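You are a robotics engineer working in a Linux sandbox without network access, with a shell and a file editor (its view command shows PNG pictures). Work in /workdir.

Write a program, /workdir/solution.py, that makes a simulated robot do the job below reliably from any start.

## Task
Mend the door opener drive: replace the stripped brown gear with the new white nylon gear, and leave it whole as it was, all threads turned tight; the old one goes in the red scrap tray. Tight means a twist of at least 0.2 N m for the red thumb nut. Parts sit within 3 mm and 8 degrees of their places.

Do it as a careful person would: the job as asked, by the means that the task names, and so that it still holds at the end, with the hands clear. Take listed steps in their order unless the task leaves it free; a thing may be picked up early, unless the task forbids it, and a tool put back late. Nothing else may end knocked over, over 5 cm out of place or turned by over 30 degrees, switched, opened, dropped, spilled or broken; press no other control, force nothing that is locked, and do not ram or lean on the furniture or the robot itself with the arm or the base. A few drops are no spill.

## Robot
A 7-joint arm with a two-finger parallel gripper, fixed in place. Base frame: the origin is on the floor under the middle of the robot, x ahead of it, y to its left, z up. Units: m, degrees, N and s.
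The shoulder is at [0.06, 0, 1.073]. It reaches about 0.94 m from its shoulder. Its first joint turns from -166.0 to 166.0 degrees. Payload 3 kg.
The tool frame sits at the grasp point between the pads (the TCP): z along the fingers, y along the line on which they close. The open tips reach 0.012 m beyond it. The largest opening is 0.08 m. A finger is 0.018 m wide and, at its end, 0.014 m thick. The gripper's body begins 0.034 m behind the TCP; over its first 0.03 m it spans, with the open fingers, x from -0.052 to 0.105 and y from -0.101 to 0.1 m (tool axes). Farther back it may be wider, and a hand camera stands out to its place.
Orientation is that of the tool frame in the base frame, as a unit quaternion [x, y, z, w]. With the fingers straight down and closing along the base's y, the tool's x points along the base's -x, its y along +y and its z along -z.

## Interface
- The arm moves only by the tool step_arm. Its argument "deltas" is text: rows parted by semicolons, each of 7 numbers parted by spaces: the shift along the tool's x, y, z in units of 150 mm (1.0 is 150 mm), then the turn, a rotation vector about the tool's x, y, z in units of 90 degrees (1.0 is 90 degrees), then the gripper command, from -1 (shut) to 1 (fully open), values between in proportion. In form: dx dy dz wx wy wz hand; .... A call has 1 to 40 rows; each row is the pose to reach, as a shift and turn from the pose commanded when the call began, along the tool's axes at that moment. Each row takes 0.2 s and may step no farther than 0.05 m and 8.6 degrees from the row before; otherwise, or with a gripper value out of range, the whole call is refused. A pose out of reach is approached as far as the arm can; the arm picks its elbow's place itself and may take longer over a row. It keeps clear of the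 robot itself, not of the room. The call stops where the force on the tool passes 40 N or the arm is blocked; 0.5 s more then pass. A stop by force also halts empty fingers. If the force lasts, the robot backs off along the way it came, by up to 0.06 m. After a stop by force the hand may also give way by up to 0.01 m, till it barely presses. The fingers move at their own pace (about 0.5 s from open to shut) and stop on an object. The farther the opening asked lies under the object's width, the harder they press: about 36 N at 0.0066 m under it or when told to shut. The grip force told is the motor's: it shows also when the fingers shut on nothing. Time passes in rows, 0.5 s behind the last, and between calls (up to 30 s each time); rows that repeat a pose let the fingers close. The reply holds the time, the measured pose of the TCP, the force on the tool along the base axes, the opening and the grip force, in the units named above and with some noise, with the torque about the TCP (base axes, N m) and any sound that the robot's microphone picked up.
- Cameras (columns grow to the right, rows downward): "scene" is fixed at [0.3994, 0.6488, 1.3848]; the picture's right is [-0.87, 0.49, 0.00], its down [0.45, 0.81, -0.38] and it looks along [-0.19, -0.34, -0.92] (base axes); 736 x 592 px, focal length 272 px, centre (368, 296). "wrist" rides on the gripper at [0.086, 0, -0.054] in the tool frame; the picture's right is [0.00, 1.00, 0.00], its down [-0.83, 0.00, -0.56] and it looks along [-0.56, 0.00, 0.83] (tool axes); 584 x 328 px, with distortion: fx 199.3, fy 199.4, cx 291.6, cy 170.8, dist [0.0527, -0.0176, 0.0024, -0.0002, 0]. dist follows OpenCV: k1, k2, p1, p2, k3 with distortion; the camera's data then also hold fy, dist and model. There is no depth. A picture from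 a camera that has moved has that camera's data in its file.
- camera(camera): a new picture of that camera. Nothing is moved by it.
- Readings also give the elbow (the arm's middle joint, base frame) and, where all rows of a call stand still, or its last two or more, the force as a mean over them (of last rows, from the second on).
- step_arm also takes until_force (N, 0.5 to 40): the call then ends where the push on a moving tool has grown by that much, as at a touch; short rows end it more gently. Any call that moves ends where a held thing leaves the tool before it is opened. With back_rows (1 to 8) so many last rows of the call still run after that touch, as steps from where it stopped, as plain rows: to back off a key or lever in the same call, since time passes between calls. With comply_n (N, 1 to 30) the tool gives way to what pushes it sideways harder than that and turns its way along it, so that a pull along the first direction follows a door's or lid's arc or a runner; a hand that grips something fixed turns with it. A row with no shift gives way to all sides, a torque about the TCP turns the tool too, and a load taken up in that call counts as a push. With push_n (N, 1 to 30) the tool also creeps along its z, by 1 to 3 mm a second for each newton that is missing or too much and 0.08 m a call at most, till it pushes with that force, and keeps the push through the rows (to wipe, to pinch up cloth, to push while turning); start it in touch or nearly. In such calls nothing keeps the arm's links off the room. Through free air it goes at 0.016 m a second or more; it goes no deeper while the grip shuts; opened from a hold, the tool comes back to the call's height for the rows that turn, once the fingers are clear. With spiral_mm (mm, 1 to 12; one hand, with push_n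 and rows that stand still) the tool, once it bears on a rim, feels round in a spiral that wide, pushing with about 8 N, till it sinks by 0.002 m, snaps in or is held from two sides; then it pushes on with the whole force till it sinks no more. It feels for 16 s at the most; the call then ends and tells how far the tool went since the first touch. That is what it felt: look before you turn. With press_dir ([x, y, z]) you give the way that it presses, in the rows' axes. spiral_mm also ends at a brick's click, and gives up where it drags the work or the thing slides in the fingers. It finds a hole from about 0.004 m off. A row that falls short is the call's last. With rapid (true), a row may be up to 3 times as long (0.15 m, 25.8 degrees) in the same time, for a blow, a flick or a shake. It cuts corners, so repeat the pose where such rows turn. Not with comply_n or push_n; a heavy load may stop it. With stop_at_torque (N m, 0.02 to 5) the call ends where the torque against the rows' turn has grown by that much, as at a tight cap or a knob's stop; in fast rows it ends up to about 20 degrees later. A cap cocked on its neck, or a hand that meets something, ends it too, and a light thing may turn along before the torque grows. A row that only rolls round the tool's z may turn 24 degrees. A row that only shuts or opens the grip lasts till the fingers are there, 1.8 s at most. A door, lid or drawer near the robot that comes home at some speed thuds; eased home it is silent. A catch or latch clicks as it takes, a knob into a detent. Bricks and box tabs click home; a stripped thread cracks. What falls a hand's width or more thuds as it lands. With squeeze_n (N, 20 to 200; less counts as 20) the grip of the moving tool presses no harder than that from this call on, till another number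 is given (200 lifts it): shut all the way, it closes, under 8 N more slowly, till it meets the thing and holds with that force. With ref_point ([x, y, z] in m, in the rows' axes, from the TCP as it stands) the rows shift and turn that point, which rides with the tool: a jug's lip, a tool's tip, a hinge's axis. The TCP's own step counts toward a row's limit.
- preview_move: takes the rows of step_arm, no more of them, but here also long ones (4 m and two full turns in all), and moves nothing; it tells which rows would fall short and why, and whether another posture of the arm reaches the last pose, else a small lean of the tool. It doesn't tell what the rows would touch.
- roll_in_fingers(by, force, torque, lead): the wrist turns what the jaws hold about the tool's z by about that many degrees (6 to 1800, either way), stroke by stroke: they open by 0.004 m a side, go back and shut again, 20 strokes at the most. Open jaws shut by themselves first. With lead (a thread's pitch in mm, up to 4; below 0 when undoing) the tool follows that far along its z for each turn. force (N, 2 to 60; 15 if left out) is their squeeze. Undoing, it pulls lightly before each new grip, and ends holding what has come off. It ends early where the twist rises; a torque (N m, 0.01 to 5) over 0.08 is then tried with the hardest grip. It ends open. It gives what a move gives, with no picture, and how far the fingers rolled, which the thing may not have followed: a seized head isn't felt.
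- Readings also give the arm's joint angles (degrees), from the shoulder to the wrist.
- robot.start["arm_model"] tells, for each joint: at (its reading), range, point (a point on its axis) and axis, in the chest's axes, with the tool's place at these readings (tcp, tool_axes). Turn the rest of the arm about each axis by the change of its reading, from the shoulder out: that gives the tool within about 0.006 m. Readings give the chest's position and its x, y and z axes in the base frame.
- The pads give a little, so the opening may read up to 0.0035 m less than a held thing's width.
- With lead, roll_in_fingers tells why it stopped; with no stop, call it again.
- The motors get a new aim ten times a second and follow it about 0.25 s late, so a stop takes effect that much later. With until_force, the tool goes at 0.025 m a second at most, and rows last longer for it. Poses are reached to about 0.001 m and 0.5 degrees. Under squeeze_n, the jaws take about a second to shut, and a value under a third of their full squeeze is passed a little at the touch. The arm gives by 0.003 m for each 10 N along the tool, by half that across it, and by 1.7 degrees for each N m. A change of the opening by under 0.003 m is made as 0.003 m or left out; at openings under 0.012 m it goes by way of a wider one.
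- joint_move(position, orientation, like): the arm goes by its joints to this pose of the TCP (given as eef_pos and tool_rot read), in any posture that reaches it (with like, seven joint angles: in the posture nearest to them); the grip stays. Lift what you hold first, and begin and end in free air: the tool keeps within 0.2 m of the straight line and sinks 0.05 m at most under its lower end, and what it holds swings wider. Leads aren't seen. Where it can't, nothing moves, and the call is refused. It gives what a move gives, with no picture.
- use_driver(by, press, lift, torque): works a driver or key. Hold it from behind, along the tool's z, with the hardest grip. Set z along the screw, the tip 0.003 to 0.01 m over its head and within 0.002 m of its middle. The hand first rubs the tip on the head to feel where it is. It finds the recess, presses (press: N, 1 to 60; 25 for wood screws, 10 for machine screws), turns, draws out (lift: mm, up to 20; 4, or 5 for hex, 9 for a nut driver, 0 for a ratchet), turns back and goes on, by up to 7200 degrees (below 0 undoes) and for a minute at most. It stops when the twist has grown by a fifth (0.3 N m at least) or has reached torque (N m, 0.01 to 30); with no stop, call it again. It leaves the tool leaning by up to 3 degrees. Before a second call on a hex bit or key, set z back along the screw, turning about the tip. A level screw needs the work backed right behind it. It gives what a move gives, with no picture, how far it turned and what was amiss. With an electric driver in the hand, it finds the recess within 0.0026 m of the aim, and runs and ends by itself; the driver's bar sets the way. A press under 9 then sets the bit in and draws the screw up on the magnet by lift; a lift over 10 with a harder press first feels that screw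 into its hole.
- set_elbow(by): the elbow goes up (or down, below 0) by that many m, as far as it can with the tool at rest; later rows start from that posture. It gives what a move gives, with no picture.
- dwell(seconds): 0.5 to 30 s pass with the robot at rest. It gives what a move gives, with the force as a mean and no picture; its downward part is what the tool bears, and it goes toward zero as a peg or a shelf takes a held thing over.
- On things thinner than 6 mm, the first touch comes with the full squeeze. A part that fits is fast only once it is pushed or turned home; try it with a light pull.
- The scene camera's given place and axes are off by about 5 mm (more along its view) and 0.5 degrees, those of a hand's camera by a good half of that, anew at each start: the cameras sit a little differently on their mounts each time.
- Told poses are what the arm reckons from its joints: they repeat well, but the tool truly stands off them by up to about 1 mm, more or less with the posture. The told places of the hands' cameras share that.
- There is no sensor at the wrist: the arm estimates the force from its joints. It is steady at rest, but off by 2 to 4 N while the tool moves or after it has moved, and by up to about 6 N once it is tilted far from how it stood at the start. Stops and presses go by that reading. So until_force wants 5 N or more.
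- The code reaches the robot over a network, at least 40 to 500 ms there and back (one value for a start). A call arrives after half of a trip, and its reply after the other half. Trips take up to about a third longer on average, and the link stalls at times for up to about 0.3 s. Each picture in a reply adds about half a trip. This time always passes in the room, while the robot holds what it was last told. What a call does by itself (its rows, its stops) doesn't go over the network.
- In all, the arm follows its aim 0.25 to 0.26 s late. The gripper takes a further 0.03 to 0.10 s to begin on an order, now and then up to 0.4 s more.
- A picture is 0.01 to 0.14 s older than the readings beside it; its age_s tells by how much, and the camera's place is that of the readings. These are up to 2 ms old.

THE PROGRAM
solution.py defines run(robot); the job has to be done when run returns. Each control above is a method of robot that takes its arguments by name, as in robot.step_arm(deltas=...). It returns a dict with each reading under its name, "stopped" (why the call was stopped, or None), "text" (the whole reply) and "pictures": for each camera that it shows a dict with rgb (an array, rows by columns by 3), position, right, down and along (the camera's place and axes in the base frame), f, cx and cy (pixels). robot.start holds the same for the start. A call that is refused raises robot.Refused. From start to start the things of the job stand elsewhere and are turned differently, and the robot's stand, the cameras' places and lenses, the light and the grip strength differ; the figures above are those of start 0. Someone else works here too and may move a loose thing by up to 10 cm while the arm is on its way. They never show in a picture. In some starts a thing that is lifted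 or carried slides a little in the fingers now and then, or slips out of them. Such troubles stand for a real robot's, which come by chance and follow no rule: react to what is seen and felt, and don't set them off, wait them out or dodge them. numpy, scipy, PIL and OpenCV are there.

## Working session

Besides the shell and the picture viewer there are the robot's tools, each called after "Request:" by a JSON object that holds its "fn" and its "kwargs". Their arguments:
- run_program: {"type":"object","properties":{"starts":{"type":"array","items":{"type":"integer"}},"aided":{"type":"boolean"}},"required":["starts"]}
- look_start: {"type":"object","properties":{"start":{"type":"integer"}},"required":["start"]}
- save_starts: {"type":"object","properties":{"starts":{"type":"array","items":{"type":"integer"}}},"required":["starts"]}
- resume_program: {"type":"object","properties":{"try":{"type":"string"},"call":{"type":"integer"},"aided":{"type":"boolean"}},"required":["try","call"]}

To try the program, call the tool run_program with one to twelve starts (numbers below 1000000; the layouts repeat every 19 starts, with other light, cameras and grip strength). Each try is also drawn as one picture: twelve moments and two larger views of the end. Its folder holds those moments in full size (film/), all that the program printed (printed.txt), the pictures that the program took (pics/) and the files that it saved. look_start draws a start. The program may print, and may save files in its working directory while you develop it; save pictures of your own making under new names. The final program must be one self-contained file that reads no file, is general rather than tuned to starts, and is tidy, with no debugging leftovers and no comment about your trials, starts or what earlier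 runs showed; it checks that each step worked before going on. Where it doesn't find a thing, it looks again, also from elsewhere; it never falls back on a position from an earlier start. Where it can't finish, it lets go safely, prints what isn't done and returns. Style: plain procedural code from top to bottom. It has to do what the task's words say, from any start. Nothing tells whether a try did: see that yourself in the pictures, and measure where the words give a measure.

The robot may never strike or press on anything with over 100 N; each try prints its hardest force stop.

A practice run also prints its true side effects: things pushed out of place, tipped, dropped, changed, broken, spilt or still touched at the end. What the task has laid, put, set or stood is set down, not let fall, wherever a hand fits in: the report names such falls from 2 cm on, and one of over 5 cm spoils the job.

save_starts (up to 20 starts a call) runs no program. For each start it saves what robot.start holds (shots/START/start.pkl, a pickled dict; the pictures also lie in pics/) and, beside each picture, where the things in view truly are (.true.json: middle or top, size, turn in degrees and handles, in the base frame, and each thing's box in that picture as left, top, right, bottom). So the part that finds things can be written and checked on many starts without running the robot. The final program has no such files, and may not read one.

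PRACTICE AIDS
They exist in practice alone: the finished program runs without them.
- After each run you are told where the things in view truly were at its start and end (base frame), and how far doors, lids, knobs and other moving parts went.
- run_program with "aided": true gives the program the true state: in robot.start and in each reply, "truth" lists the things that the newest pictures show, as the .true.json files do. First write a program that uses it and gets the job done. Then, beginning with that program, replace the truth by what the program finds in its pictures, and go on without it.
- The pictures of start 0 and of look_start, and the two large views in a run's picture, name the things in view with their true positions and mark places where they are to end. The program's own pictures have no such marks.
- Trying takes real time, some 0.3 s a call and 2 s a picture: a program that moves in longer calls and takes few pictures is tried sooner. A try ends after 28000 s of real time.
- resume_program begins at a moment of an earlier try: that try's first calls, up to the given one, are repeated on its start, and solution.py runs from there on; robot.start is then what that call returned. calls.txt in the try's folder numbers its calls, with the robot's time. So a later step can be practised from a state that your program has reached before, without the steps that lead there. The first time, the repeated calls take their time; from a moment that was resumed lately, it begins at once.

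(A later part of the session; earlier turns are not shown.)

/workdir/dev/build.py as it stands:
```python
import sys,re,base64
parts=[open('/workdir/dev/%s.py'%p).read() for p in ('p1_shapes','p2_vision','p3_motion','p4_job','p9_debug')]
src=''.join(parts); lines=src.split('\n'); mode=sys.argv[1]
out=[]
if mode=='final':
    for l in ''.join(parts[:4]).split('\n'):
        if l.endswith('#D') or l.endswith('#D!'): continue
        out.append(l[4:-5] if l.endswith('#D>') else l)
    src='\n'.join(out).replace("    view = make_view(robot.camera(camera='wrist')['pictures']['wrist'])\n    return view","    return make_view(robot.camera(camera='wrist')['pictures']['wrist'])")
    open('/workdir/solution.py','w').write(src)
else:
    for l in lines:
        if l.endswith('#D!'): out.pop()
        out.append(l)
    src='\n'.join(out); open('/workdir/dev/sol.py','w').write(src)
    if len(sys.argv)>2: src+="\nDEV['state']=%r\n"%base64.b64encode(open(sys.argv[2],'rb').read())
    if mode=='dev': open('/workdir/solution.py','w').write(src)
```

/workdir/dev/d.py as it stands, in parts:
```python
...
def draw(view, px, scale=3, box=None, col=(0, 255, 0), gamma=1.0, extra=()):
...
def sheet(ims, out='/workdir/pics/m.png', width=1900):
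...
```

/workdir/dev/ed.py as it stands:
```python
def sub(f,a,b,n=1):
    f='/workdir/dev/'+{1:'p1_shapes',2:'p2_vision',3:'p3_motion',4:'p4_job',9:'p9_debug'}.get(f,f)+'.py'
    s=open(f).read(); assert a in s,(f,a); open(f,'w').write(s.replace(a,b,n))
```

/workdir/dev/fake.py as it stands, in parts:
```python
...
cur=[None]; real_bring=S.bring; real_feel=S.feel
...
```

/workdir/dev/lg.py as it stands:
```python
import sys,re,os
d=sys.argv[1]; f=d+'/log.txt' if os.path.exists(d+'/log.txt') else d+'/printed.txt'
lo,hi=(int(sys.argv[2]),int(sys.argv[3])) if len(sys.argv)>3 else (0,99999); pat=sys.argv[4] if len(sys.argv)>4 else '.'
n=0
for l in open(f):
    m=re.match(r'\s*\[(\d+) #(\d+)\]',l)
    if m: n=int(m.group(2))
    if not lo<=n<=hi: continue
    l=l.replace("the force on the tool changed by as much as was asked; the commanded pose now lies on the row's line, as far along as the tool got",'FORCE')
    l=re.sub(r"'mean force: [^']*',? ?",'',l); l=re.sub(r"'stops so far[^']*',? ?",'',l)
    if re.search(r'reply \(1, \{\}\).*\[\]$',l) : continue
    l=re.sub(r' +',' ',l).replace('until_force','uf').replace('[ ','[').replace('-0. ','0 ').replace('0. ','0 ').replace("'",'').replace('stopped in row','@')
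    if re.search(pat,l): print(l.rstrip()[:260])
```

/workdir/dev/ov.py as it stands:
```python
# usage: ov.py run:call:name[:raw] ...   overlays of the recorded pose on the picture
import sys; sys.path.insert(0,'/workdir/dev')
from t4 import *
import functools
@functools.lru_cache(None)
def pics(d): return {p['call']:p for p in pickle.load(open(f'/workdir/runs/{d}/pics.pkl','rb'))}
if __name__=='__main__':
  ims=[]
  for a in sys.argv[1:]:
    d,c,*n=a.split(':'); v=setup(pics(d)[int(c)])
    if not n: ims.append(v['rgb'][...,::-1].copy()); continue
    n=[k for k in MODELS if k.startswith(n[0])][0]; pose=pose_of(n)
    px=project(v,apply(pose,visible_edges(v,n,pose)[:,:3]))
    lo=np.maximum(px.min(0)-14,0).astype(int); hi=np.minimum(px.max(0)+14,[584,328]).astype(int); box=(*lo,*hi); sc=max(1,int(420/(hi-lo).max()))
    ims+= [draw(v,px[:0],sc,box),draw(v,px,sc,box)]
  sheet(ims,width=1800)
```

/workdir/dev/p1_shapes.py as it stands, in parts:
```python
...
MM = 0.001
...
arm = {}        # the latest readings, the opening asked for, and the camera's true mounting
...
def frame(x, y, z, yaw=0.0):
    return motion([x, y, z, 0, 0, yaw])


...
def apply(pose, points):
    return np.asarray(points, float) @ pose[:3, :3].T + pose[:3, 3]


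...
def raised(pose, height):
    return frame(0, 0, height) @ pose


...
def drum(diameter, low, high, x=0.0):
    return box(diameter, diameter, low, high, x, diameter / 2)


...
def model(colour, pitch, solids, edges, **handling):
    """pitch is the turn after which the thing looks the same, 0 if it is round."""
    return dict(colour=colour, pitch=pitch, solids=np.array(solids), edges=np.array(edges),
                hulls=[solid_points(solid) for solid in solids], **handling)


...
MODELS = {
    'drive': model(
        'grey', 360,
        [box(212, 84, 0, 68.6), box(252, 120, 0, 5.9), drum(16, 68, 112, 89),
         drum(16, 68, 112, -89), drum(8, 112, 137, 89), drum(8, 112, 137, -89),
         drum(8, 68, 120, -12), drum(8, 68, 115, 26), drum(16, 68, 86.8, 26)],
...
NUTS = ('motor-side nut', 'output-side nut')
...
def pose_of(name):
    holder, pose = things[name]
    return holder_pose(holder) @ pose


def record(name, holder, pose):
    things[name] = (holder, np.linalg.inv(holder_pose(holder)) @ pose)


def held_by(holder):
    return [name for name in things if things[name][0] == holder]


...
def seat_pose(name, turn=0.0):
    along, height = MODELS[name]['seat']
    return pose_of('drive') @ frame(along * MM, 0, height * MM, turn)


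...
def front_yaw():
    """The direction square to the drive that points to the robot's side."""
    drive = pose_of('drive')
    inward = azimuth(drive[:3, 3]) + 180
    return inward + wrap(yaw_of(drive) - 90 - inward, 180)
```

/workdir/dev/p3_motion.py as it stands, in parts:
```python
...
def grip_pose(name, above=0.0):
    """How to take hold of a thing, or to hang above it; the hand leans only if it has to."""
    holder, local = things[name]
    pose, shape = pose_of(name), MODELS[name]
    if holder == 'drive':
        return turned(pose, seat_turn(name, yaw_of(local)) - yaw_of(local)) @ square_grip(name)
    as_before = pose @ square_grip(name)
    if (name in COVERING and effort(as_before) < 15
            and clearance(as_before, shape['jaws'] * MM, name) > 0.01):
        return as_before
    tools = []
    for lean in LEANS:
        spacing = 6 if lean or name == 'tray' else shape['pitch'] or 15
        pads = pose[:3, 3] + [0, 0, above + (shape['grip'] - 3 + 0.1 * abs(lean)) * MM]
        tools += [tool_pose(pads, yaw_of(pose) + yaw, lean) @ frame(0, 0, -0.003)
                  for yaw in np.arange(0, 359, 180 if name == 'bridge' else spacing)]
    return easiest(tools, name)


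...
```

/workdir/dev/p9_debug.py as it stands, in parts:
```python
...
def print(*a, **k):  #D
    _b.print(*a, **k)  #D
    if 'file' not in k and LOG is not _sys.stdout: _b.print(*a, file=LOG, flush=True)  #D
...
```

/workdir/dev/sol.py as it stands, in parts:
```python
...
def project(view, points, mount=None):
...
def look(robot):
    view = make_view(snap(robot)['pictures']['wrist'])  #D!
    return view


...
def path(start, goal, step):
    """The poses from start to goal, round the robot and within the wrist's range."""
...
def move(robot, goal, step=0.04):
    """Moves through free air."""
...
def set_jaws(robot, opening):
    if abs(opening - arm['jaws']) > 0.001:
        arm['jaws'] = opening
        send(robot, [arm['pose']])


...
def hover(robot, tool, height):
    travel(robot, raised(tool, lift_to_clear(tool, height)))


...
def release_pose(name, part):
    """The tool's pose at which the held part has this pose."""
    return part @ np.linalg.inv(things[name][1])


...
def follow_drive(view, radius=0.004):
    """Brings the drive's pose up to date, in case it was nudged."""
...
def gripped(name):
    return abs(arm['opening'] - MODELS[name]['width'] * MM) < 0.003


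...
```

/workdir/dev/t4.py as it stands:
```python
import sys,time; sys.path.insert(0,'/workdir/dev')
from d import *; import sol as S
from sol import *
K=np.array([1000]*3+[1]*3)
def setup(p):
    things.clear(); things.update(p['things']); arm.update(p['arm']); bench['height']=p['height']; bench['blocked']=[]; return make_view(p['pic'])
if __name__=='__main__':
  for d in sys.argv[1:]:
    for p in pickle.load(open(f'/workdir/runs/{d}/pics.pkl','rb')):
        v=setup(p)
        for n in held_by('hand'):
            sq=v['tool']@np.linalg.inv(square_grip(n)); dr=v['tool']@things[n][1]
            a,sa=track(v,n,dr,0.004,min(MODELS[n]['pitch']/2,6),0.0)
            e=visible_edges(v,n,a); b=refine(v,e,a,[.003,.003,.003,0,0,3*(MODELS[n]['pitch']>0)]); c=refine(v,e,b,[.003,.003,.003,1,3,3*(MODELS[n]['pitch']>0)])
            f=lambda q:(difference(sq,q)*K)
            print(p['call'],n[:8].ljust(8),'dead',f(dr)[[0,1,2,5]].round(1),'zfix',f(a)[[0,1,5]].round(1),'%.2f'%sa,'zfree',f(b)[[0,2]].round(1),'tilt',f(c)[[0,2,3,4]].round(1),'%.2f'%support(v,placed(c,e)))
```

```bash
cd /workdir && sed -i "s/spacing = 6 if lean/spacing = 3 if lean/" dev/p3_motion.py && python3 dev/build.py dev && python3 dev/fake.py 13 16 19 2>&1 | grep -v mended | cut -c1-250
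```

```text
13 t 404 calls 229 cpu 7 white tw17 lean26 str0.706 clr14| white tw11 lean26 str0.705 clr15|
16 t 416 calls 234 cpu 7 white tw29 lean29 str0.715 clr4| brown tw11 lean10 str0.542 clr10| white tw29 lean29 str0.715 clr9|
19 t 413 calls 229 cpu 6 white tw3 lean29 str0.705 clr67| brown tw-5 lean10 str0.669 clr10| white tw192 lean41 str0.708 clr7|
```

Request:
{"fn": "run_program", "kwargs": {"starts": [35,38,32,37,36,29,30,31], "aided": true}}

```text
start 35: the program ran to its end; ended at 1476 s after 348 calls; force stops 0; side effects: none; picture: runs/020_start35/film.png
truly, at the start (base frame, m): white nylon gear middle [0.883, 0.266, 0.754], turned 113.0 degrees; output gear middle [0.651, 0.334, 0.854], turned -59.0 degrees; gear bridge middle [0.637, 0.356, 0.858], turned -59.0 degrees; red thumb nut middle [0.591, 0.433, 0.873], turned -59.0 degrees; red thumb nut middle [0.683, 0.28, 0.873], turned -59.0 degrees; drive sprocket middle [0.651, 0.334, 0.879], turned -59.0 degrees; stripped brown gear middle [0.631, 0.367, 0.826], turned -59.0 degrees; scrap tray top [0.461, 0.533, 0.744], turned -81.0 degrees; red scrap tray middle [0.461, 0.533, 0.755], turned -81.0 degrees
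truly, at the end (base frame, m): white nylon gear middle [0.629, 0.367, 0.826], turned -129.0 degrees; output gear middle [0.649, 0.334, 0.854], turned -59.0 degrees; gear bridge middle [0.635, 0.356, 0.858], turned -59.0 degrees; red thumb nut middle [0.705, 0.421, 0.754], turned -87.0 degrees; red thumb nut middle [0.681, 0.28, 0.873], turned 166.0 degrees; drive sprocket middle [0.548, 0.281, 0.749], turned -50.0 degrees; stripped brown gear middle [0.466, 0.514, 0.758], turned -75.0 degrees; scrap tray top [0.461, 0.533, 0.744], turned -81.0 degrees; motor pinion middle [0.609, 0.399, 0.819], turned to 0.0 degrees (shut 0.0, open 360.0); door opener drive middle [0.635, 0.356, 0.809], turned -59.0 degrees
truly, parts that move: motor pinion turns from 0 (shut) to 360 (open) degrees: 0 at the start, 0 to 0 on the way, 0 at the end
Trying again: the motor-side nut slipped.
Trying again: the bridge slipped.
Trying again: the fingers missed the motor-side nut.
Trying again: the motor-side nut does not get tight.
Trying again: the hand cannot get at the motor-side nut.
Trying again: the hand cannot get at the motor-side nut.
Trying again: the hand cannot get at the motor-side nut.
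Trying again: the hand cannot get at the motor-side nut.
Trying again: the hand cannot get at the motor-side nut.
Trying again: the hand cannot get at the motor-side nut.
Stopped: the motor-side nut could not be brought to the drive.
Not done: motor-side nut to the drive, sprocket to the drive.

start 38: the program ran to its end; ended at 1136 s after 315 calls; force stops 0; side effects: none; picture: runs/020_start38/film.png
truly, at the start (base frame, m): white nylon gear middle [0.76, 0.534, 0.754], turned -2.0 degrees; output gear middle [0.534, 0.582, 0.854], turned -40.0 degrees; gear bridge middle [0.514, 0.599, 0.858], turned -40.0 degrees; red thumb nut middle [0.445, 0.656, 0.873], turned -40.0 degrees; red thumb nut middle [0.582, 0.542, 0.873], turned -40.0 degrees; drive sprocket middle [0.534, 0.582, 0.879], turned -40.0 degrees; stripped brown gear middle [0.505, 0.606, 0.826], turned -40.0 degrees; scrap tray top [0.287, 0.767, 0.744], turned -76.0 degrees; motor pinion middle [0.475, 0.631, 0.819], turned to 0.0 degrees (shut 0.0, open 360.0); door opener drive middle [0.514, 0.599, 0.809], turned -40.0 degrees
truly, at the end (base frame, m): white nylon gear middle [0.504, 0.606, 0.826], turned -40.0 degrees; output gear middle [0.533, 0.581, 0.854], turned -39.0 degrees; gear bridge middle [0.514, 0.598, 0.858], turned -40.0 degrees; red thumb nut middle [0.445, 0.655, 0.873], turned -154.0 degrees; red thumb nut middle [0.582, 0.541, 0.873], turned 166.0 degrees; drive sprocket middle [0.534, 0.581, 0.879], turned -36.0 degrees; stripped brown gear middle [0.294, 0.751, 0.758], turned -71.0 degrees; scrap tray top [0.287, 0.767, 0.744], turned -76.0 degrees; motor pinion middle [0.475, 0.63, 0.819], turned to 0.0 degrees (shut 0.0, open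 360.0); door opener drive middle [0.513, 0.598, 0.809], turned -40.0 degrees
truly, parts that move: motor pinion turns from 0 (shut) to 360 (open) degrees: 0 at the start, 0 to 0 on the way, 0 at the end
The drive is mended and the old gear is in the scrap tray.

start 32: the program ran to its end; ended at 1044 s after 417 calls; force stops 0; side effects: none; picture: runs/020_start32/film.png
truly, at the start (base frame, m): white nylon gear middle [0.906, 0.138, 0.754], turned -31.0 degrees; output gear middle [0.667, 0.292, 0.854], turned -56.0 degrees; gear bridge middle [0.652, 0.313, 0.858], turned -56.0 degrees; red thumb nut middle [0.602, 0.387, 0.873], turned -56.0 degrees; red thumb nut middle [0.702, 0.24, 0.873], turned -56.0 degrees; drive sprocket middle [0.667, 0.291, 0.879], turned -56.0 degrees; stripped brown gear middle [0.645, 0.323, 0.826], turned -56.0 degrees; scrap tray top [0.515, 0.551, 0.744], turned -54.0 degrees
truly, at the end (base frame, m): 
truly, parts that move: motor pinion turns from 0 (shut) to 360 (open) degrees: 0 at the start, 0 to 0 on the way, 0 at the end
Trying again: the white gear slipped.
Trying again: the white gear was not found.
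Trying again: the white gear was not found.
Trying again: the white gear was not found.
Trying again: the white gear was not found.
Trying again: the white gear was not found.
Trying again: the white gear was not found.
Trying again: the white gear was not found.
Stopped: the white gear could not be brought to the drive.
Not done: white gear to the drive, collar to the drive, output gear to the drive, bridge to the drive, output-side nut to the drive, motor-side nut to the drive, sprocket to the drive.

start 37: the program ran to its end; ended at 1175 s after 304 calls; force stops 0; side effects: none; picture: runs/020_start37/film.png
truly, at the start (base frame, m): white nylon gear middle [0.565, 0.283, 0.754], turned 121.0 degrees; output gear middle [0.595, 0.48, 0.854], turned -47.0 degrees; gear bridge middle [0.577, 0.498, 0.858], turned -47.0 degrees; red thumb nut middle [0.516, 0.563, 0.873], turned -47.0 degrees; red thumb nut middle [0.638, 0.434, 0.873], turned -47.0 degrees; drive sprocket middle [0.595, 0.479, 0.879], turned -47.0 degrees; stripped brown gear middle [0.569, 0.507, 0.826], turned -47.0 degrees; scrap tray top [0.492, 0.743, 0.744], turned -40.0 degrees
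truly, at the end (base frame, m): white nylon gear middle [0.568, 0.506, 0.826], turned 169.0 degrees; output gear middle [0.593, 0.478, 0.854], turned -48.0 degrees; gear bridge middle [0.576, 0.498, 0.858], turned -47.0 degrees; red thumb nut middle [0.515, 0.563, 0.873], turned -160.0 degrees; red thumb nut middle [0.636, 0.432, 0.873], turned 164.0 degrees; drive sprocket middle [0.594, 0.478, 0.879], turned -48.0 degrees; stripped brown gear middle [0.495, 0.741, 0.758], turned -81.0 degrees; scrap tray top [0.492, 0.743, 0.744], turned -40.0 degrees; motor pinion middle [0.542, 0.534, 0.819], turned to 0.0 degrees (shut 0.0, open 360.0); door opener drive middle [0.576, 0.497, 0.809], turned -47.0 degrees
truly, parts that move: motor pinion turns from 0 (shut) to 360 (open) degrees: 0 at the start, 0 to 0 on the way, 0 at the end
The drive is mended and the old gear is in the scrap tray.

start 36: the program ran to its end; ended at 1207 s after 292 calls; force stops 0; side effects: none; picture: runs/020_start36/film.png
truly, at the start (base frame, m): white nylon gear middle [0.731, 0.337, 0.754], turned 149.0 degrees; output gear middle [0.55, 0.555, 0.854], turned -35.0 degrees; gear bridge middle [0.528, 0.569, 0.858], turned -35.0 degrees; red thumb nut middle [0.455, 0.62, 0.873], turned -35.0 degrees; red thumb nut middle [0.601, 0.519, 0.873], turned -35.0 degrees; drive sprocket middle [0.55, 0.554, 0.879], turned -35.0 degrees; stripped brown gear middle [0.518, 0.576, 0.826], turned -35.0 degrees; scrap tray top [0.297, 0.783, 0.744], turned -39.0 degrees
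truly, at the end (base frame, m): white nylon gear middle [0.518, 0.575, 0.826], turned -143.0 degrees; output gear middle [0.549, 0.553, 0.854], turned -35.0 degrees; gear bridge middle [0.528, 0.569, 0.858], turned -35.0 degrees; red thumb nut middle [0.454, 0.619, 0.873], turned -170.0 degrees; red thumb nut middle [0.601, 0.518, 0.873], turned 165.0 degrees; drive sprocket middle [0.549, 0.553, 0.879], turned -33.0 degrees; stripped brown gear middle [0.296, 0.778, 0.758], turned -63.0 degrees; scrap tray top [0.297, 0.783, 0.744], turned -39.0 degrees; motor pinion middle [0.486, 0.597, 0.819], turned to 0.0 degrees (shut 0.0, open 360.0); door opener drive middle [0.528, 0.568, 0.809], turned -35.0 degrees
truly, parts that move: motor pinion turns from 0 (shut) to 360 (open) degrees: 0 at the start, 0 to 0 on the way, 0 at the end
Trying again: the bridge slipped.
The drive is mended and the old gear is in the scrap tray.

start 29: the program ran to its end; ended at 1180 s after 303 calls; force stops 0; side effects: none; picture: runs/020_start29/film.png
truly, at the start (base frame, m): white nylon gear middle [0.698, 0.317, 0.754], turned -163.0 degrees; output gear middle [0.595, 0.458, 0.854], turned -41.0 degrees; gear bridge middle [0.576, 0.475, 0.858], turned -41.0 degrees; red thumb nut middle [0.509, 0.534, 0.873], turned -41.0 degrees; red thumb nut middle [0.643, 0.417, 0.873], turned -41.0 degrees; drive sprocket middle [0.595, 0.458, 0.879], turned -41.0 degrees; stripped brown gear middle [0.567, 0.483, 0.826], turned -41.0 degrees; scrap tray top [0.322, 0.613, 0.744], turned -54.0 degrees
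truly, at the end (base frame, m): white nylon gear middle [0.567, 0.483, 0.826], turned -149.0 degrees; output gear middle [0.595, 0.458, 0.854], turned -41.0 degrees; gear bridge middle [0.576, 0.475, 0.858], turned -41.0 degrees; red thumb nut middle [0.509, 0.534, 0.873], turned -150.0 degrees; red thumb nut middle [0.643, 0.417, 0.873], turned 155.0 degrees; drive sprocket middle [0.595, 0.458, 0.879], turned -39.0 degrees; stripped brown gear middle [0.324, 0.614, 0.758], turned -63.0 degrees; scrap tray top [0.322, 0.613, 0.744], turned -54.0 degrees; motor pinion middle [0.538, 0.508, 0.819], turned to 0.0 degrees (shut 0.0, open 360.0); door opener drive middle [0.576, 0.475, 0.809], turned -41.0 degrees
truly, parts that move: motor pinion turns from 0 (shut) to 360 (open) degrees: 0 at the start, 0 to 0 on the way, 0 at the end
Trying again: the white gear slipped.
The drive is mended and the old gear is in the scrap tray.

start 30: the program ran to its end; ended at 915 s after 407 calls; force stops 0; side effects: none; picture: runs/020_start30/film.png
truly, at the start (base frame, m): white nylon gear middle [0.641, 0.442, 0.754], turned 159.0 degrees; output gear middle [0.467, 0.539, 0.854], turned -39.0 degrees; gear bridge middle [0.446, 0.555, 0.858], turned -39.0 degrees; red thumb nut middle [0.377, 0.61, 0.873], turned -39.0 degrees; red thumb nut middle [0.516, 0.5, 0.873], turned -39.0 degrees; drive sprocket middle [0.467, 0.539, 0.879], turned -39.0 degrees; stripped brown gear middle [0.437, 0.563, 0.826], turned -39.0 degrees; scrap tray top [0.225, 0.689, 0.744], turned -28.0 degrees; motor pinion middle [0.407, 0.586, 0.819], turned to 0.0 degrees (shut 0.0, open 360.0); door opener drive middle [0.446, 0.555, 0.809], turned -39.0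 degrees
truly, at the end (base frame, m): 
truly, parts that move: motor pinion turns from 0 (shut) to 360 (open) degrees: 0 at the start, 0 to 0 on the way, 0 at the end
Trying again: the sprocket slipped.
Trying again: the white gear slipped.
Trying again: the white gear was not found.
Trying again: the white gear was not found.
Trying again: the white gear was not found.
Trying again: the white gear was not found.
Trying again: the white gear was not found.
Trying again: the white gear was not found.
Trying again: the white gear was not found.
Stopped: the white gear could not be brought to the drive.
Not done: white gear to the drive, collar to the drive, output gear to the drive, bridge to the drive, output-side nut to the drive, motor-side nut to the drive, sprocket to the drive.

start 31: the program ran to its end; ended at 1101 s after 306 calls; force stops 0; side effects: none; picture: runs/020_start31/film.png
truly, at the start (base frame, m): white nylon gear middle [0.791, 0.202, 0.754], turned -112.0 degrees; output gear middle [0.685, 0.345, 0.854], turned -52.0 degrees; gear bridge middle [0.669, 0.365, 0.858], turned -52.0 degrees; red thumb nut middle [0.614, 0.435, 0.873], turned -52.0 degrees; red thumb nut middle [0.724, 0.295, 0.873], turned -52.0 degrees; drive sprocket middle [0.686, 0.345, 0.879], turned -52.0 degrees; stripped brown gear middle [0.662, 0.375, 0.826], turned -52.0 degrees; scrap tray top [0.572, 0.588, 0.744], turned -86.0 degrees
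truly, at the end (base frame, m): white nylon gear middle [0.661, 0.374, 0.826], turned -124.0 degrees; output gear middle [0.684, 0.344, 0.854], turned -52.0 degrees; gear bridge middle [0.669, 0.365, 0.858], turned -52.0 degrees; red thumb nut middle [0.614, 0.435, 0.873], turned -166.0 degrees; red thumb nut middle [0.723, 0.294, 0.873], turned 150.0 degrees; drive sprocket middle [0.685, 0.344, 0.879], turned -49.0 degrees; stripped brown gear middle [0.576, 0.57, 0.758], turned -80.0 degrees; scrap tray top [0.572, 0.588, 0.744], turned -86.0 degrees; motor pinion middle [0.638, 0.404, 0.819], turned to 0.0 degrees (shut 0.0, open 360.0); door opener drive middle [0.669, 0.365, 0.809], turned -52.0 degrees
truly, parts that move: motor pinion turns from 0 (shut) to 360 (open) degrees: 0 at the start, 0 to 0 on the way, 0 at the end
The drive is mended and the old gear is in the scrap tray.
```

```bash
cd /workdir; cat > dev/mis.py <<'EOF'
# where did the part truly lie after each mishap (drive frame)
import sys,re; sys.path.insert(0,'/workdir/dev')
from ov import *
for d in sys.argv[1:]:
    P=pics(d); lines=open(f'/workdir/runs/{d}/log.txt').read().split('\n'); last=None
    for i,l in enumerate(lines):
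        m=re.match(r'\s*\[(\d+) #(\d+)\] mishap (.*)',l)
        if not m or m.group(3)==last: continue
        last=m.group(3); c=int(m.group(2)); nx=[k for k in P if k>c][:1]
        if 'not found' in last or 'cannot get' in last: print(d,c,last); continue
        name=[n for n in MODELS if n in last and n!='drive']
        z=re.search(r' z ([\d.]+)',lines[i-1]); txt=''
        tg=[int(re.match(r'\s*\[(\d+)',x).group(1)) for x in lines[:i] if re.search(r'reply \(1, \{\}\)|come off',x)]
        if name and nx:
            key={'white gear':'white','brown gear':'brown'}.get(name[0],'nut' if name[0] in NUTS else name[0])
            for k in [k for k in P if k>c][:4]:
                p=P[k]; setup(p); D=np.linalg.inv(pose_of('drive'))
                rows=[t for t in p['truth'] if key in t['name'] and 'tilt' in t]
                if rows: txt='pic %d '%k+' ; '.join('%s tilt %d'%((apply(D,t['centre'])*1000).round().astype(int),t['tilt']) for t in rows); break
        print(d,c,last,'| %ss after grip'%(int(m.group(1))-tg[-1]),'tcp h',z and round(float(z.group(1))-740),txt)
EOF
python3 dev/mis.py 020_start35 020_start32 020_start30 020_start36 020_start29; grep -h FOREARM runs/020_*/log.txt | cut -c1-100 | head -20
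```

```text
020_start35 51 the motor-side nut slipped | 14s after grip tcp h None pic 56 [ -46 -152   15] tilt 90 ; [ 90   0 134] tilt 0
020_start35 88 the bridge slipped | 2s after grip tcp h None pic 93 [  1   0 137] tilt 0
020_start35 288 the fingers missed the motor-side nut | 0s after grip tcp h None pic 293 [ -47 -144   15] tilt 90 ; [ 89   0 134] tilt 0
020_start35 320 the motor-side nut does not get tight | 487s after grip tcp h None pic 323 [-22  92  15] tilt 90 ; [ 88   0 134] tilt 0
020_start35 336 the hand cannot get at the motor-side nut
020_start32 169 the white gear slipped | 7s after grip tcp h None 
020_start32 206 the white gear was not found
020_start30 22 the sprocket slipped | 4s after grip tcp h None pic 27 [  61 -110   10] tilt 0
020_start30 158 the white gear slipped | 4s after grip tcp h None 
020_start30 196 the white gear was not found
020_start36 85 the bridge slipped | 8s after grip tcp h None pic 90 [  52 -181    7] tilt 0
020_start29 161 the white gear slipped | 2s after grip tcp h None pic 166 [196 -39  15] tilt 0
  [620 #162] FOREARM 21.51 [4.0, 76.2, 9.2, 49.1, -4.5, 30.0, -12.2]
  [621 #163] FOREARM 21.51 [4.0, 76.2, 9.2, 49.1, -4.5, 30.0, -12.2]
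  [609 #173] FOREARM 10.35 [7.8, 81.8, 20.4, 41.1, -6.0, 33.6, -32.6]
  [610 #174] FOREARM 10.35 [7.8, 81.8, 20.4, 41.1, -6.0, 33.6, -32.6]
  [612 #176] FOREARM 24.10 [7.1, 78.7, 20.4, 44.8, -6.0, 33.0, -32.0]
  [600 #160] FOREARM 27.34 [18.8, 88.5, 38.9, 42.9, -47.3, 18.5, -179.6]
  [602 #161] FOREARM 27.96 [18.8, 88.4, 38.9, 43.0, -47.3, 18.5, -179.6]
```

```bash
cd /workdir && python3 dev/lg.py runs/020_start32 163 175 | cut -c1-200; python3 dev/lg.py runs/020_start30 153 165 | cut -c1-200; python3 dev/lg.py runs/020_start35 44 57 | cut -c1-200; cat > /tmp/a.py <<'EOF'
import sys; sys.path.insert(0,'/workdir/dev')
from ov import *
for d in ('020_start32','020_start30'):
    print([k for k in pics(d) if k>150][:16])
    for k,p in pics(d).items():
        if k>150:
            r=[(t['centre'],t.get('tilt')) for t in p['truth'] if 'white' in t['name']]
            if r: print(d,k,r)
EOF
python3 /tmp/a.py | head -20
```

```text
 [621 #163] FOREARM 21.51 [4.0, 76.2, 9.2, 49.1, -4.5, 30.0, -12.2]
 [621 #164] in hand white gear [-1.49 -0.34 0 0 0 -0.33] edges 0.34
 [628 #169] reply (13, {uf: 8}) z 812.7 F [-0.3, 2.5, 0.5] T [-0.25, -0.07, 0.09] open 0.0 [@ 3: the held thing left the tool; the commanded pose is now the measured one]
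Trying again: the white gear slipped.
 [628 #169] mishap the white gear slipped
 [634 #174] inspect white gear bench [-0.74 -12.35 0.01 0 0 2.48] edges 0.08
 [634 #175] hunt white gear [0.8 0.04] fill 0.72 edges 0.10
 [634 #175] hunt white gear [0.95 0.12] fill 0.39 edges 0.12
 [565 #153] reply (12, {uf: 8}) z 796.6 F [1.3, -1.8, 0.2] T [0.34, 0.32, 0.05] open 43.5 []
 [567 #154] reply (9, {uf: 8}) z 767.0 F [1.7, -0.4, -1.3] T [0.29, 0.29, -0.01] open 43.5 []
 [568 #156] in hand white gear [-0.51 0 0 0 0 -0.1 ] edges 0.70
 [572 #158] reply (5, {}) z 922.5 F [3.5, 0.2, -0.8] T [0.08, 0.58, -0.1] open 0.0 [heard: thud, @ 5: the held thing left the tool; the commanded pose is now the measured one]
Trying again: the white gear slipped.
 [572 #158] mishap the white gear slipped
 [576 #163] inspect white gear bench [1.24 3.62 -0.04 0 0 -5.42] edges 0.04
 [576 #164] hunt white gear [0.7 0.41] fill 0.88 edges 0.15
 [576 #164] hunt white gear [0.63 0.56] fill 0.38 edges 0.10
 [576 #164] hunt white gear [0.75 0.49] fill 0.38 edges 0.18
 [231 #46] reply None z 893.4 F [-0.8, 0.6, -2.2] T [-0.23, -0.21, 0.04] open 26.6 [fingers rolled: -400.0, strokes: 3, stopped: it has come off its thread and is still held]
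 [245 #51] reply (13, {uf: 8}) z 769.0 F [-1.0, 0.5, 0.7] T [-0.03, -0.19, 0.04] open 0.0 [@ 12: the held thing left the tool; the commanded pose is now the measured one]
Trying again: the motor-side nut slipped.
 [245 #51] mishap the motor-side nut slipped
 [250 #56] inspect motor-side nut bench [-19.22 -4.71 0.01 0 0 0 ] edges 0.08
 [250 #57] hunt motor-side nut [0.49 0.32] fill 0.76 edges 0.31
[153, 156, 160, 164, 174, 175, 177, 180, 184, 187, 190, 193, 196, 200, 203, 206]
020_start32 153 [([0.906, 0.138, 0.754], 0)]
020_start32 156 [([0.906, 0.138, 0.754], 0)]
020_start32 160 [([0.906, 0.138, 0.754], 0)]
020_start32 164 [([0.906, 0.138, 0.754], 0)]
[152, 156, 163, 164, 166, 168, 170, 174, 177, 180, 183, 186, 190, 193, 196, 199]
020_start30 152 [([0.641, 0.442, 0.754], 0)]
020_start30 156 [([0.641, 0.443, 0.754], 0)]
```

View /workdir/runs/020_start30/film.png

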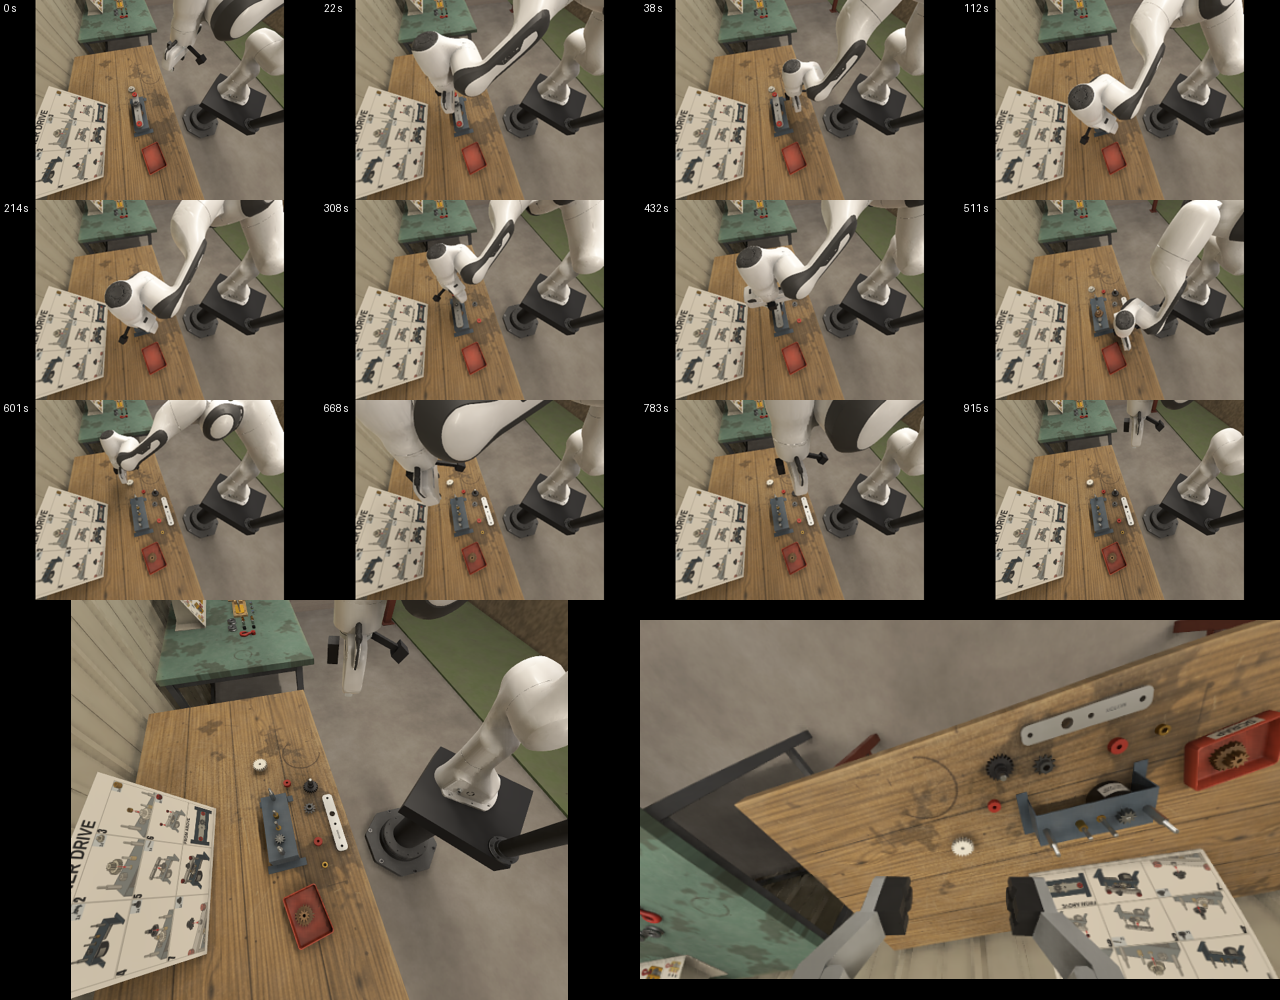

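```bash
cd /workdir && cat > /tmp/a.py <<'EOF'
import sys; sys.path.insert(0,'/workdir/dev')
from ov import *
ims=[]
for d,c,pt in (('020_start35',56,None),('020_start35',293,None),('020_start30',166,(0.70,0.41)),('020_start32',177,(0.8,0.04)),('020_start32',174,(0.8,0.04))):
    p=pics(d)[c]; v=setup(p)
    if pt is None: pt=[t for t in p['truth'] if 'nut' in t['name'] and t.get('tilt',0)>45][0]['centre'][:2]
    px=project(v,np.array([[*pt,0.755]]))[0]; lo=np.maximum(px-50,0).astype(int); hi=np.minimum(px+50,[584,328]).astype(int)
    ims.append(draw(v,np.zeros((0,2)),3.5,(*lo,*hi)))
sheet(ims,width=1800)
EOF
python3 /tmp/a.py
```

```text
(no output)
```

View /workdir/pics/m.png

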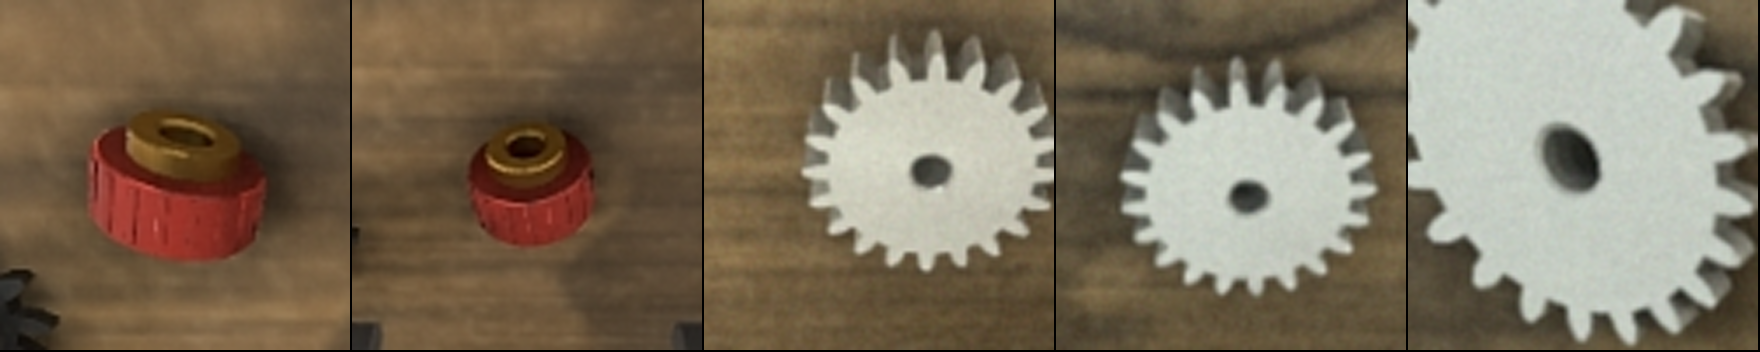

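```bash
cd /workdir && cat > /tmp/a.py <<'EOF'
import re,glob,collections
W=collections.defaultdict(list)
for f in sorted(glob.glob('runs/01[78]_*/log.txt')+glob.glob('runs/020_*/log.txt')):
    L=open(f).read().split('\n')
    for i,l in enumerate(L):
        m=re.search(r'(set down|slide on) (.*?) (True|False|high)',l)
        if m:
            o=re.search(r'open ([\d.]+)',L[i-1])
            if o: W[m.group(2)].append(float(o.group(1)))
        m=re.search(r'set down (.*?) True high by (.*)',l)
        if m: W['h '+m.group(1)].append(float(m.group(2)))
        m=re.search(r'tighten, high by (.*)',l)
        if m and 'rose' in ''.join(L[i-3:i]): W['tight'].append(float(m.group(1)))
        m=re.search(r'inspect (.*?) (bench|drive|tray) .*edges (.*)',l)
        if m: W['e '+m.group(1)+' '+m.group(2)].append(float(m.group(3)))
        m=re.search(r'in hand (.*?) \[.*edges (.*)',l)
        if m: W['e '+m.group(1)+' hand'].append(float(m.group(2)))
        m=re.search(r'  height (.*)',l)
        if m: W['z '+re.search(r'inspect (.*?) drive',L[i+1]).group(1)].append(float(m.group(1)))
for k,v in sorted(W.items()): v=sorted(v); print(k,len(v),v[:3],v[len(v)//2],v[-3:])
EOF
python3 /tmp/a.py
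```

```text
bridge 35 [35.7, 35.7, 35.7] 35.8 [36.0, 36.0, 36.0]
brown gear 19 [27.3, 27.3, 27.4] 27.6 [27.6, 27.7, 27.7]
collar 41 [16.6, 16.7, 16.7] 16.8 [17.0, 17.0, 17.0]
e bridge bench 36 [0.92, 0.92, 0.93] 0.94 [0.95, 0.95, 0.95]
e bridge drive 37 [0.41, 0.81, 0.81] 0.85 [0.87, 0.88, 0.89]
e bridge hand 33 [0.73, 0.75, 0.77] 0.87 [0.93, 0.93, 0.94]
e brown gear drive 19 [0.36, 0.36, 0.36] 0.39 [0.41, 0.41, 0.42]
e brown gear tray 19 [0.45, 0.46, 0.46] 0.49 [0.5, 0.51, 0.52]
e collar bench 35 [0.69, 0.69, 0.69] 0.74 [0.78, 0.78, 0.79]
e collar drive 36 [0.37, 0.39, 0.4] 0.51 [0.58, 0.59, 0.61]
e collar hand 34 [0.54, 0.61, 0.62] 0.72 [0.77, 0.8, 0.83]
e motor-side nut bench 44 [0.08, 0.44, 0.45] 0.82 [0.86, 0.87, 0.88]
e motor-side nut drive 36 [0.2, 0.68, 0.72] 0.77 [0.79, 0.79, 0.81]
e motor-side nut hand 33 [0.55, 0.59, 0.7] 0.76 [0.82, 0.83, 0.84]
e output gear bench 35 [0.35, 0.36, 0.36] 0.41 [0.46, 0.47, 0.47]
e output gear drive 36 [0.35, 0.35, 0.37] 0.4 [0.44, 0.44, 0.44]
e output gear hand 32 [0.5, 0.5, 0.51] 0.57 [0.64, 0.64, 0.64]
e output-side nut bench 35 [0.77, 0.77, 0.78] 0.81 [0.83, 0.83, 0.83]
e output-side nut drive 35 [0.75, 0.75, 0.75] 0.78 [0.81, 0.81, 0.82]
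e output-side nut hand 32 [0.7, 0.7, 0.71] 0.77 [0.81, 0.82, 0.83]
e pinion drive 19 [0.54, 0.54, 0.55] 0.57 [0.59, 0.59, 0.59]
e sprocket bench 37 [0.47, 0.48, 0.49] 0.52 [0.57, 0.58, 0.6]
e sprocket drive 35 [0.42, 0.43, 0.44] 0.48 [0.52, 0.52, 0.53]
e sprocket hand 33 [0.45, 0.47, 0.47] 0.56 [0.64, 0.66, 0.66]
e tray bench 58 [0.71, 0.71, 0.71] 0.79 [0.83, 0.83, 0.84]
e white gear bench 156 [0.02, 0.02, 0.03] 0.11 [0.65, 0.66, 0.66]
e white gear drive 16 [0.52, 0.52, 0.52] 0.55 [0.57, 0.57, 0.57]
e white gear hand 39 [0.34, 0.36, 0.45] 0.66 [0.74, 0.75, 0.75]
h bridge 18 [-0.44, -0.2, -0.2] 0.2 [0.69, 1.3, 4.2]
h brown gear 19 [0.4, 0.66, 0.75] 0.91 [1.24, 1.59, 4.32]
h collar 19 [-0.81, -0.62, -0.52] 0.3 [0.4, 0.5, 0.5]
h motor-side nut 18 [-1.08, -0.98, -0.94] 0.75 [2.22, 4.74, 5.7]
h output gear 19 [-0.2, -0.2, -0.19] 0.0 [0.3, 0.48, 0.76]
h output-side nut 19 [-1.09, -1.04, -0.43] 0.62 [2.24, 4.24, 4.9]
h sprocket 20 [-0.94, -0.63, -0.47] 0.0 [0.3, 0.4, 1.52]
h white gear 4 [-0.15, 0.1, 0.35] 0.35 [0.1, 0.35, 0.53]
motor-side nut 36 [25.9, 26.0, 26.1] 26.5 [26.7, 26.7, 26.9]
output gear 37 [17.0, 17.0, 17.0] 17.2 [17.4, 17.4, 17.4]
output-side nut 35 [26.2, 26.2, 26.2] 26.6 [26.7, 26.7, 26.8]
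sprocket 35 [22.6, 22.7, 22.7] 22.9 [23.1, 23.2, 23.2]
tight 25 [-2.06, -1.35, -1.28] 0.25 [1.63, 2.37, 2.51]
white gear 21 [27.3, 27.4, 27.4] 27.6 [27.7, 27.7, 28.4]
z bridge 31 [-0.04, -0.04, 0.13] 0.44 [1.07, 18.6, 18.66]
z brown gear 16 [-0.28, -0.27, -0.12] 0.0 [0.17, 0.2, 0.21]
z collar 29 [-1.13, -1.13, -1.02] -0.57 [-0.04, 1.11, 1.38]
z motor-side nut 29 [-2.17, -0.76, -0.65] -0.22 [0.02, 0.14, 0.19]
z output gear 30 [-1.29, -0.3, -0.2] 0.38 [0.87, 0.97, 1.57]
z output-side nut 29 [-0.65, -0.59, -0.31] 0.04 [0.4, 0.48, 0.5]
z pinion 16 [-0.04, -0.03, 0.01] 0.14 [0.36, 0.44, 0.47]
z sprocket 28 [-1.29, -1.25, -1.04] -0.53 [-0.25, -0.22, -0.21]
z white gear 13 [-0.43, -0.2, -0.11] -0.02 [0.56, 0.68, 0.73]
```

```bash
cd /workdir && python3 - <<'EOF'
import sys; sys.path.insert(0,'/workdir/dev')
from ed import sub
sub(1,"grip=28, width=27.5","grip=28, width=27.6")
sub(1,"grip=15, width=27,","grip=15, width=26.5,")
sub(1,"grip=14.2, width=17,","grip=14.2, width=16.8,")
sub(1,"width=17.3","width=17.2")
sub(1,"width=36,","width=35.8,")
sub(1,"width=23.5","width=22.9")
sub(1,"model('red', 0, [drum(27.5, 0, 18)], ","model('red', 0, [drum(27.5, 0, 18)], ")
sub(1,"TRAY_FLOOR = ","SQUEEZE = 0.0035        # how far under a part's width the jaws are set to carry it\nTRAY_FLOOR = ")
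sub(4,'''def gripped(name):
    return abs(arm['opening'] - MODELS[name]['width'] * MM) < 0.003


''','')
sub(3,'''def send(''','''def gripped(name):
    return -0.002 < arm['opening'] - MODELS[name]['width'] * MM < 0.003


def send(''')
sub(3,"if abs(arm['opening'] - arm['width']) > 0.003:","if not gripped(name):")
sub(4,"arm.update(jaws=0.0, width=arm['opening'])","arm['jaws'] = MODELS[name]['width'] * MM - SQUEEZE")
sub(4,'''    else:
        set_jaws(robot, 0.0)
''','''    else:
        set_jaws(robot, shape['width'] * MM - SQUEEZE)
''')
sub(4,'''        if arm['opening'] > 0.005:
            record(name, 'hand', raised(part, -0.015 * (arm['opening'] < arm['width'] - 0.003)))
            arm['width'] = arm['opening']
        elif np''','''        if gripped(name):
            continue
        if np''')
sub(4,'''    if not held_by('hand') and arm['jaws'] < 0.03:
        set_jaws(robot, max(arm['opening'] + 0.012, 0.034))
''','''    if not held_by('hand'):
        set_jaws(robot, min(arm['opening'] + 0.014, 0.08))
''')
sub(4,'''    aside = apply(frame(0, 0, 0, front_yaw()), [0.05 * (name == 'bridge'), 0, 0])
    hover(robot, frame(*aside) @ release_pose(name, seat_pose(name, turn)), free)
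    view = look(robot)
    follow_drive(view)
''','''    hover(robot, release_pose(name, seat_pose(name, turn)), free)
    view = look(robot)
    if name != 'bridge':
        follow_drive(view)
''')
sub(4,'''    arm['snapped'] = False
''','''    arm.update(jaws=0.0, snapped=False)
''')
sub(4,'''    move(robot, raised(arm['pose'], lift), 0.005)
''','''    if name == 'sprocket' and lift > 0.02:
        pull_off(robot)
    move(robot, raised(arm['pose'], lift), 0.005)
''')
sub(4,'''def press_home(''','''def pull_off(robot):
    jaws = arm['jaws']
    set_jaws(robot, 0.0)
    send(robot, path(arm['pose'], raised(arm['pose'], 0.012), 0.004))
    arm['jaws'] = jaws


def press_home(''')
sub('fake',"if s.o<0.001: s.o=MODELS[cur[0]]['width']*MM","if cur[0] and s.o<MODELS[cur[0]]['width']*MM: s.o=MODELS[cur[0]]['width']*MM")
sub(9,"'open', '%.1f' % (reply['opening'] * 1000), extra","'open', '%.1f' % (reply['opening'] * 1000), 'g', reply.get('grasp_force'), extra")
sub('mis',"lines[i-1]); txt","lines[i-2]); txt")
EOF
python3 dev/build.py dev && python3 dev/fake.py 13 2>&1 | cut -c1-250
```

```text
The drive is mended and the old gear is in the scrap tray.
13 t 406 calls 231 cpu 7 white tw17 lean26 str0.706 clr14| white tw11 lean26 str0.705 clr15|
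```

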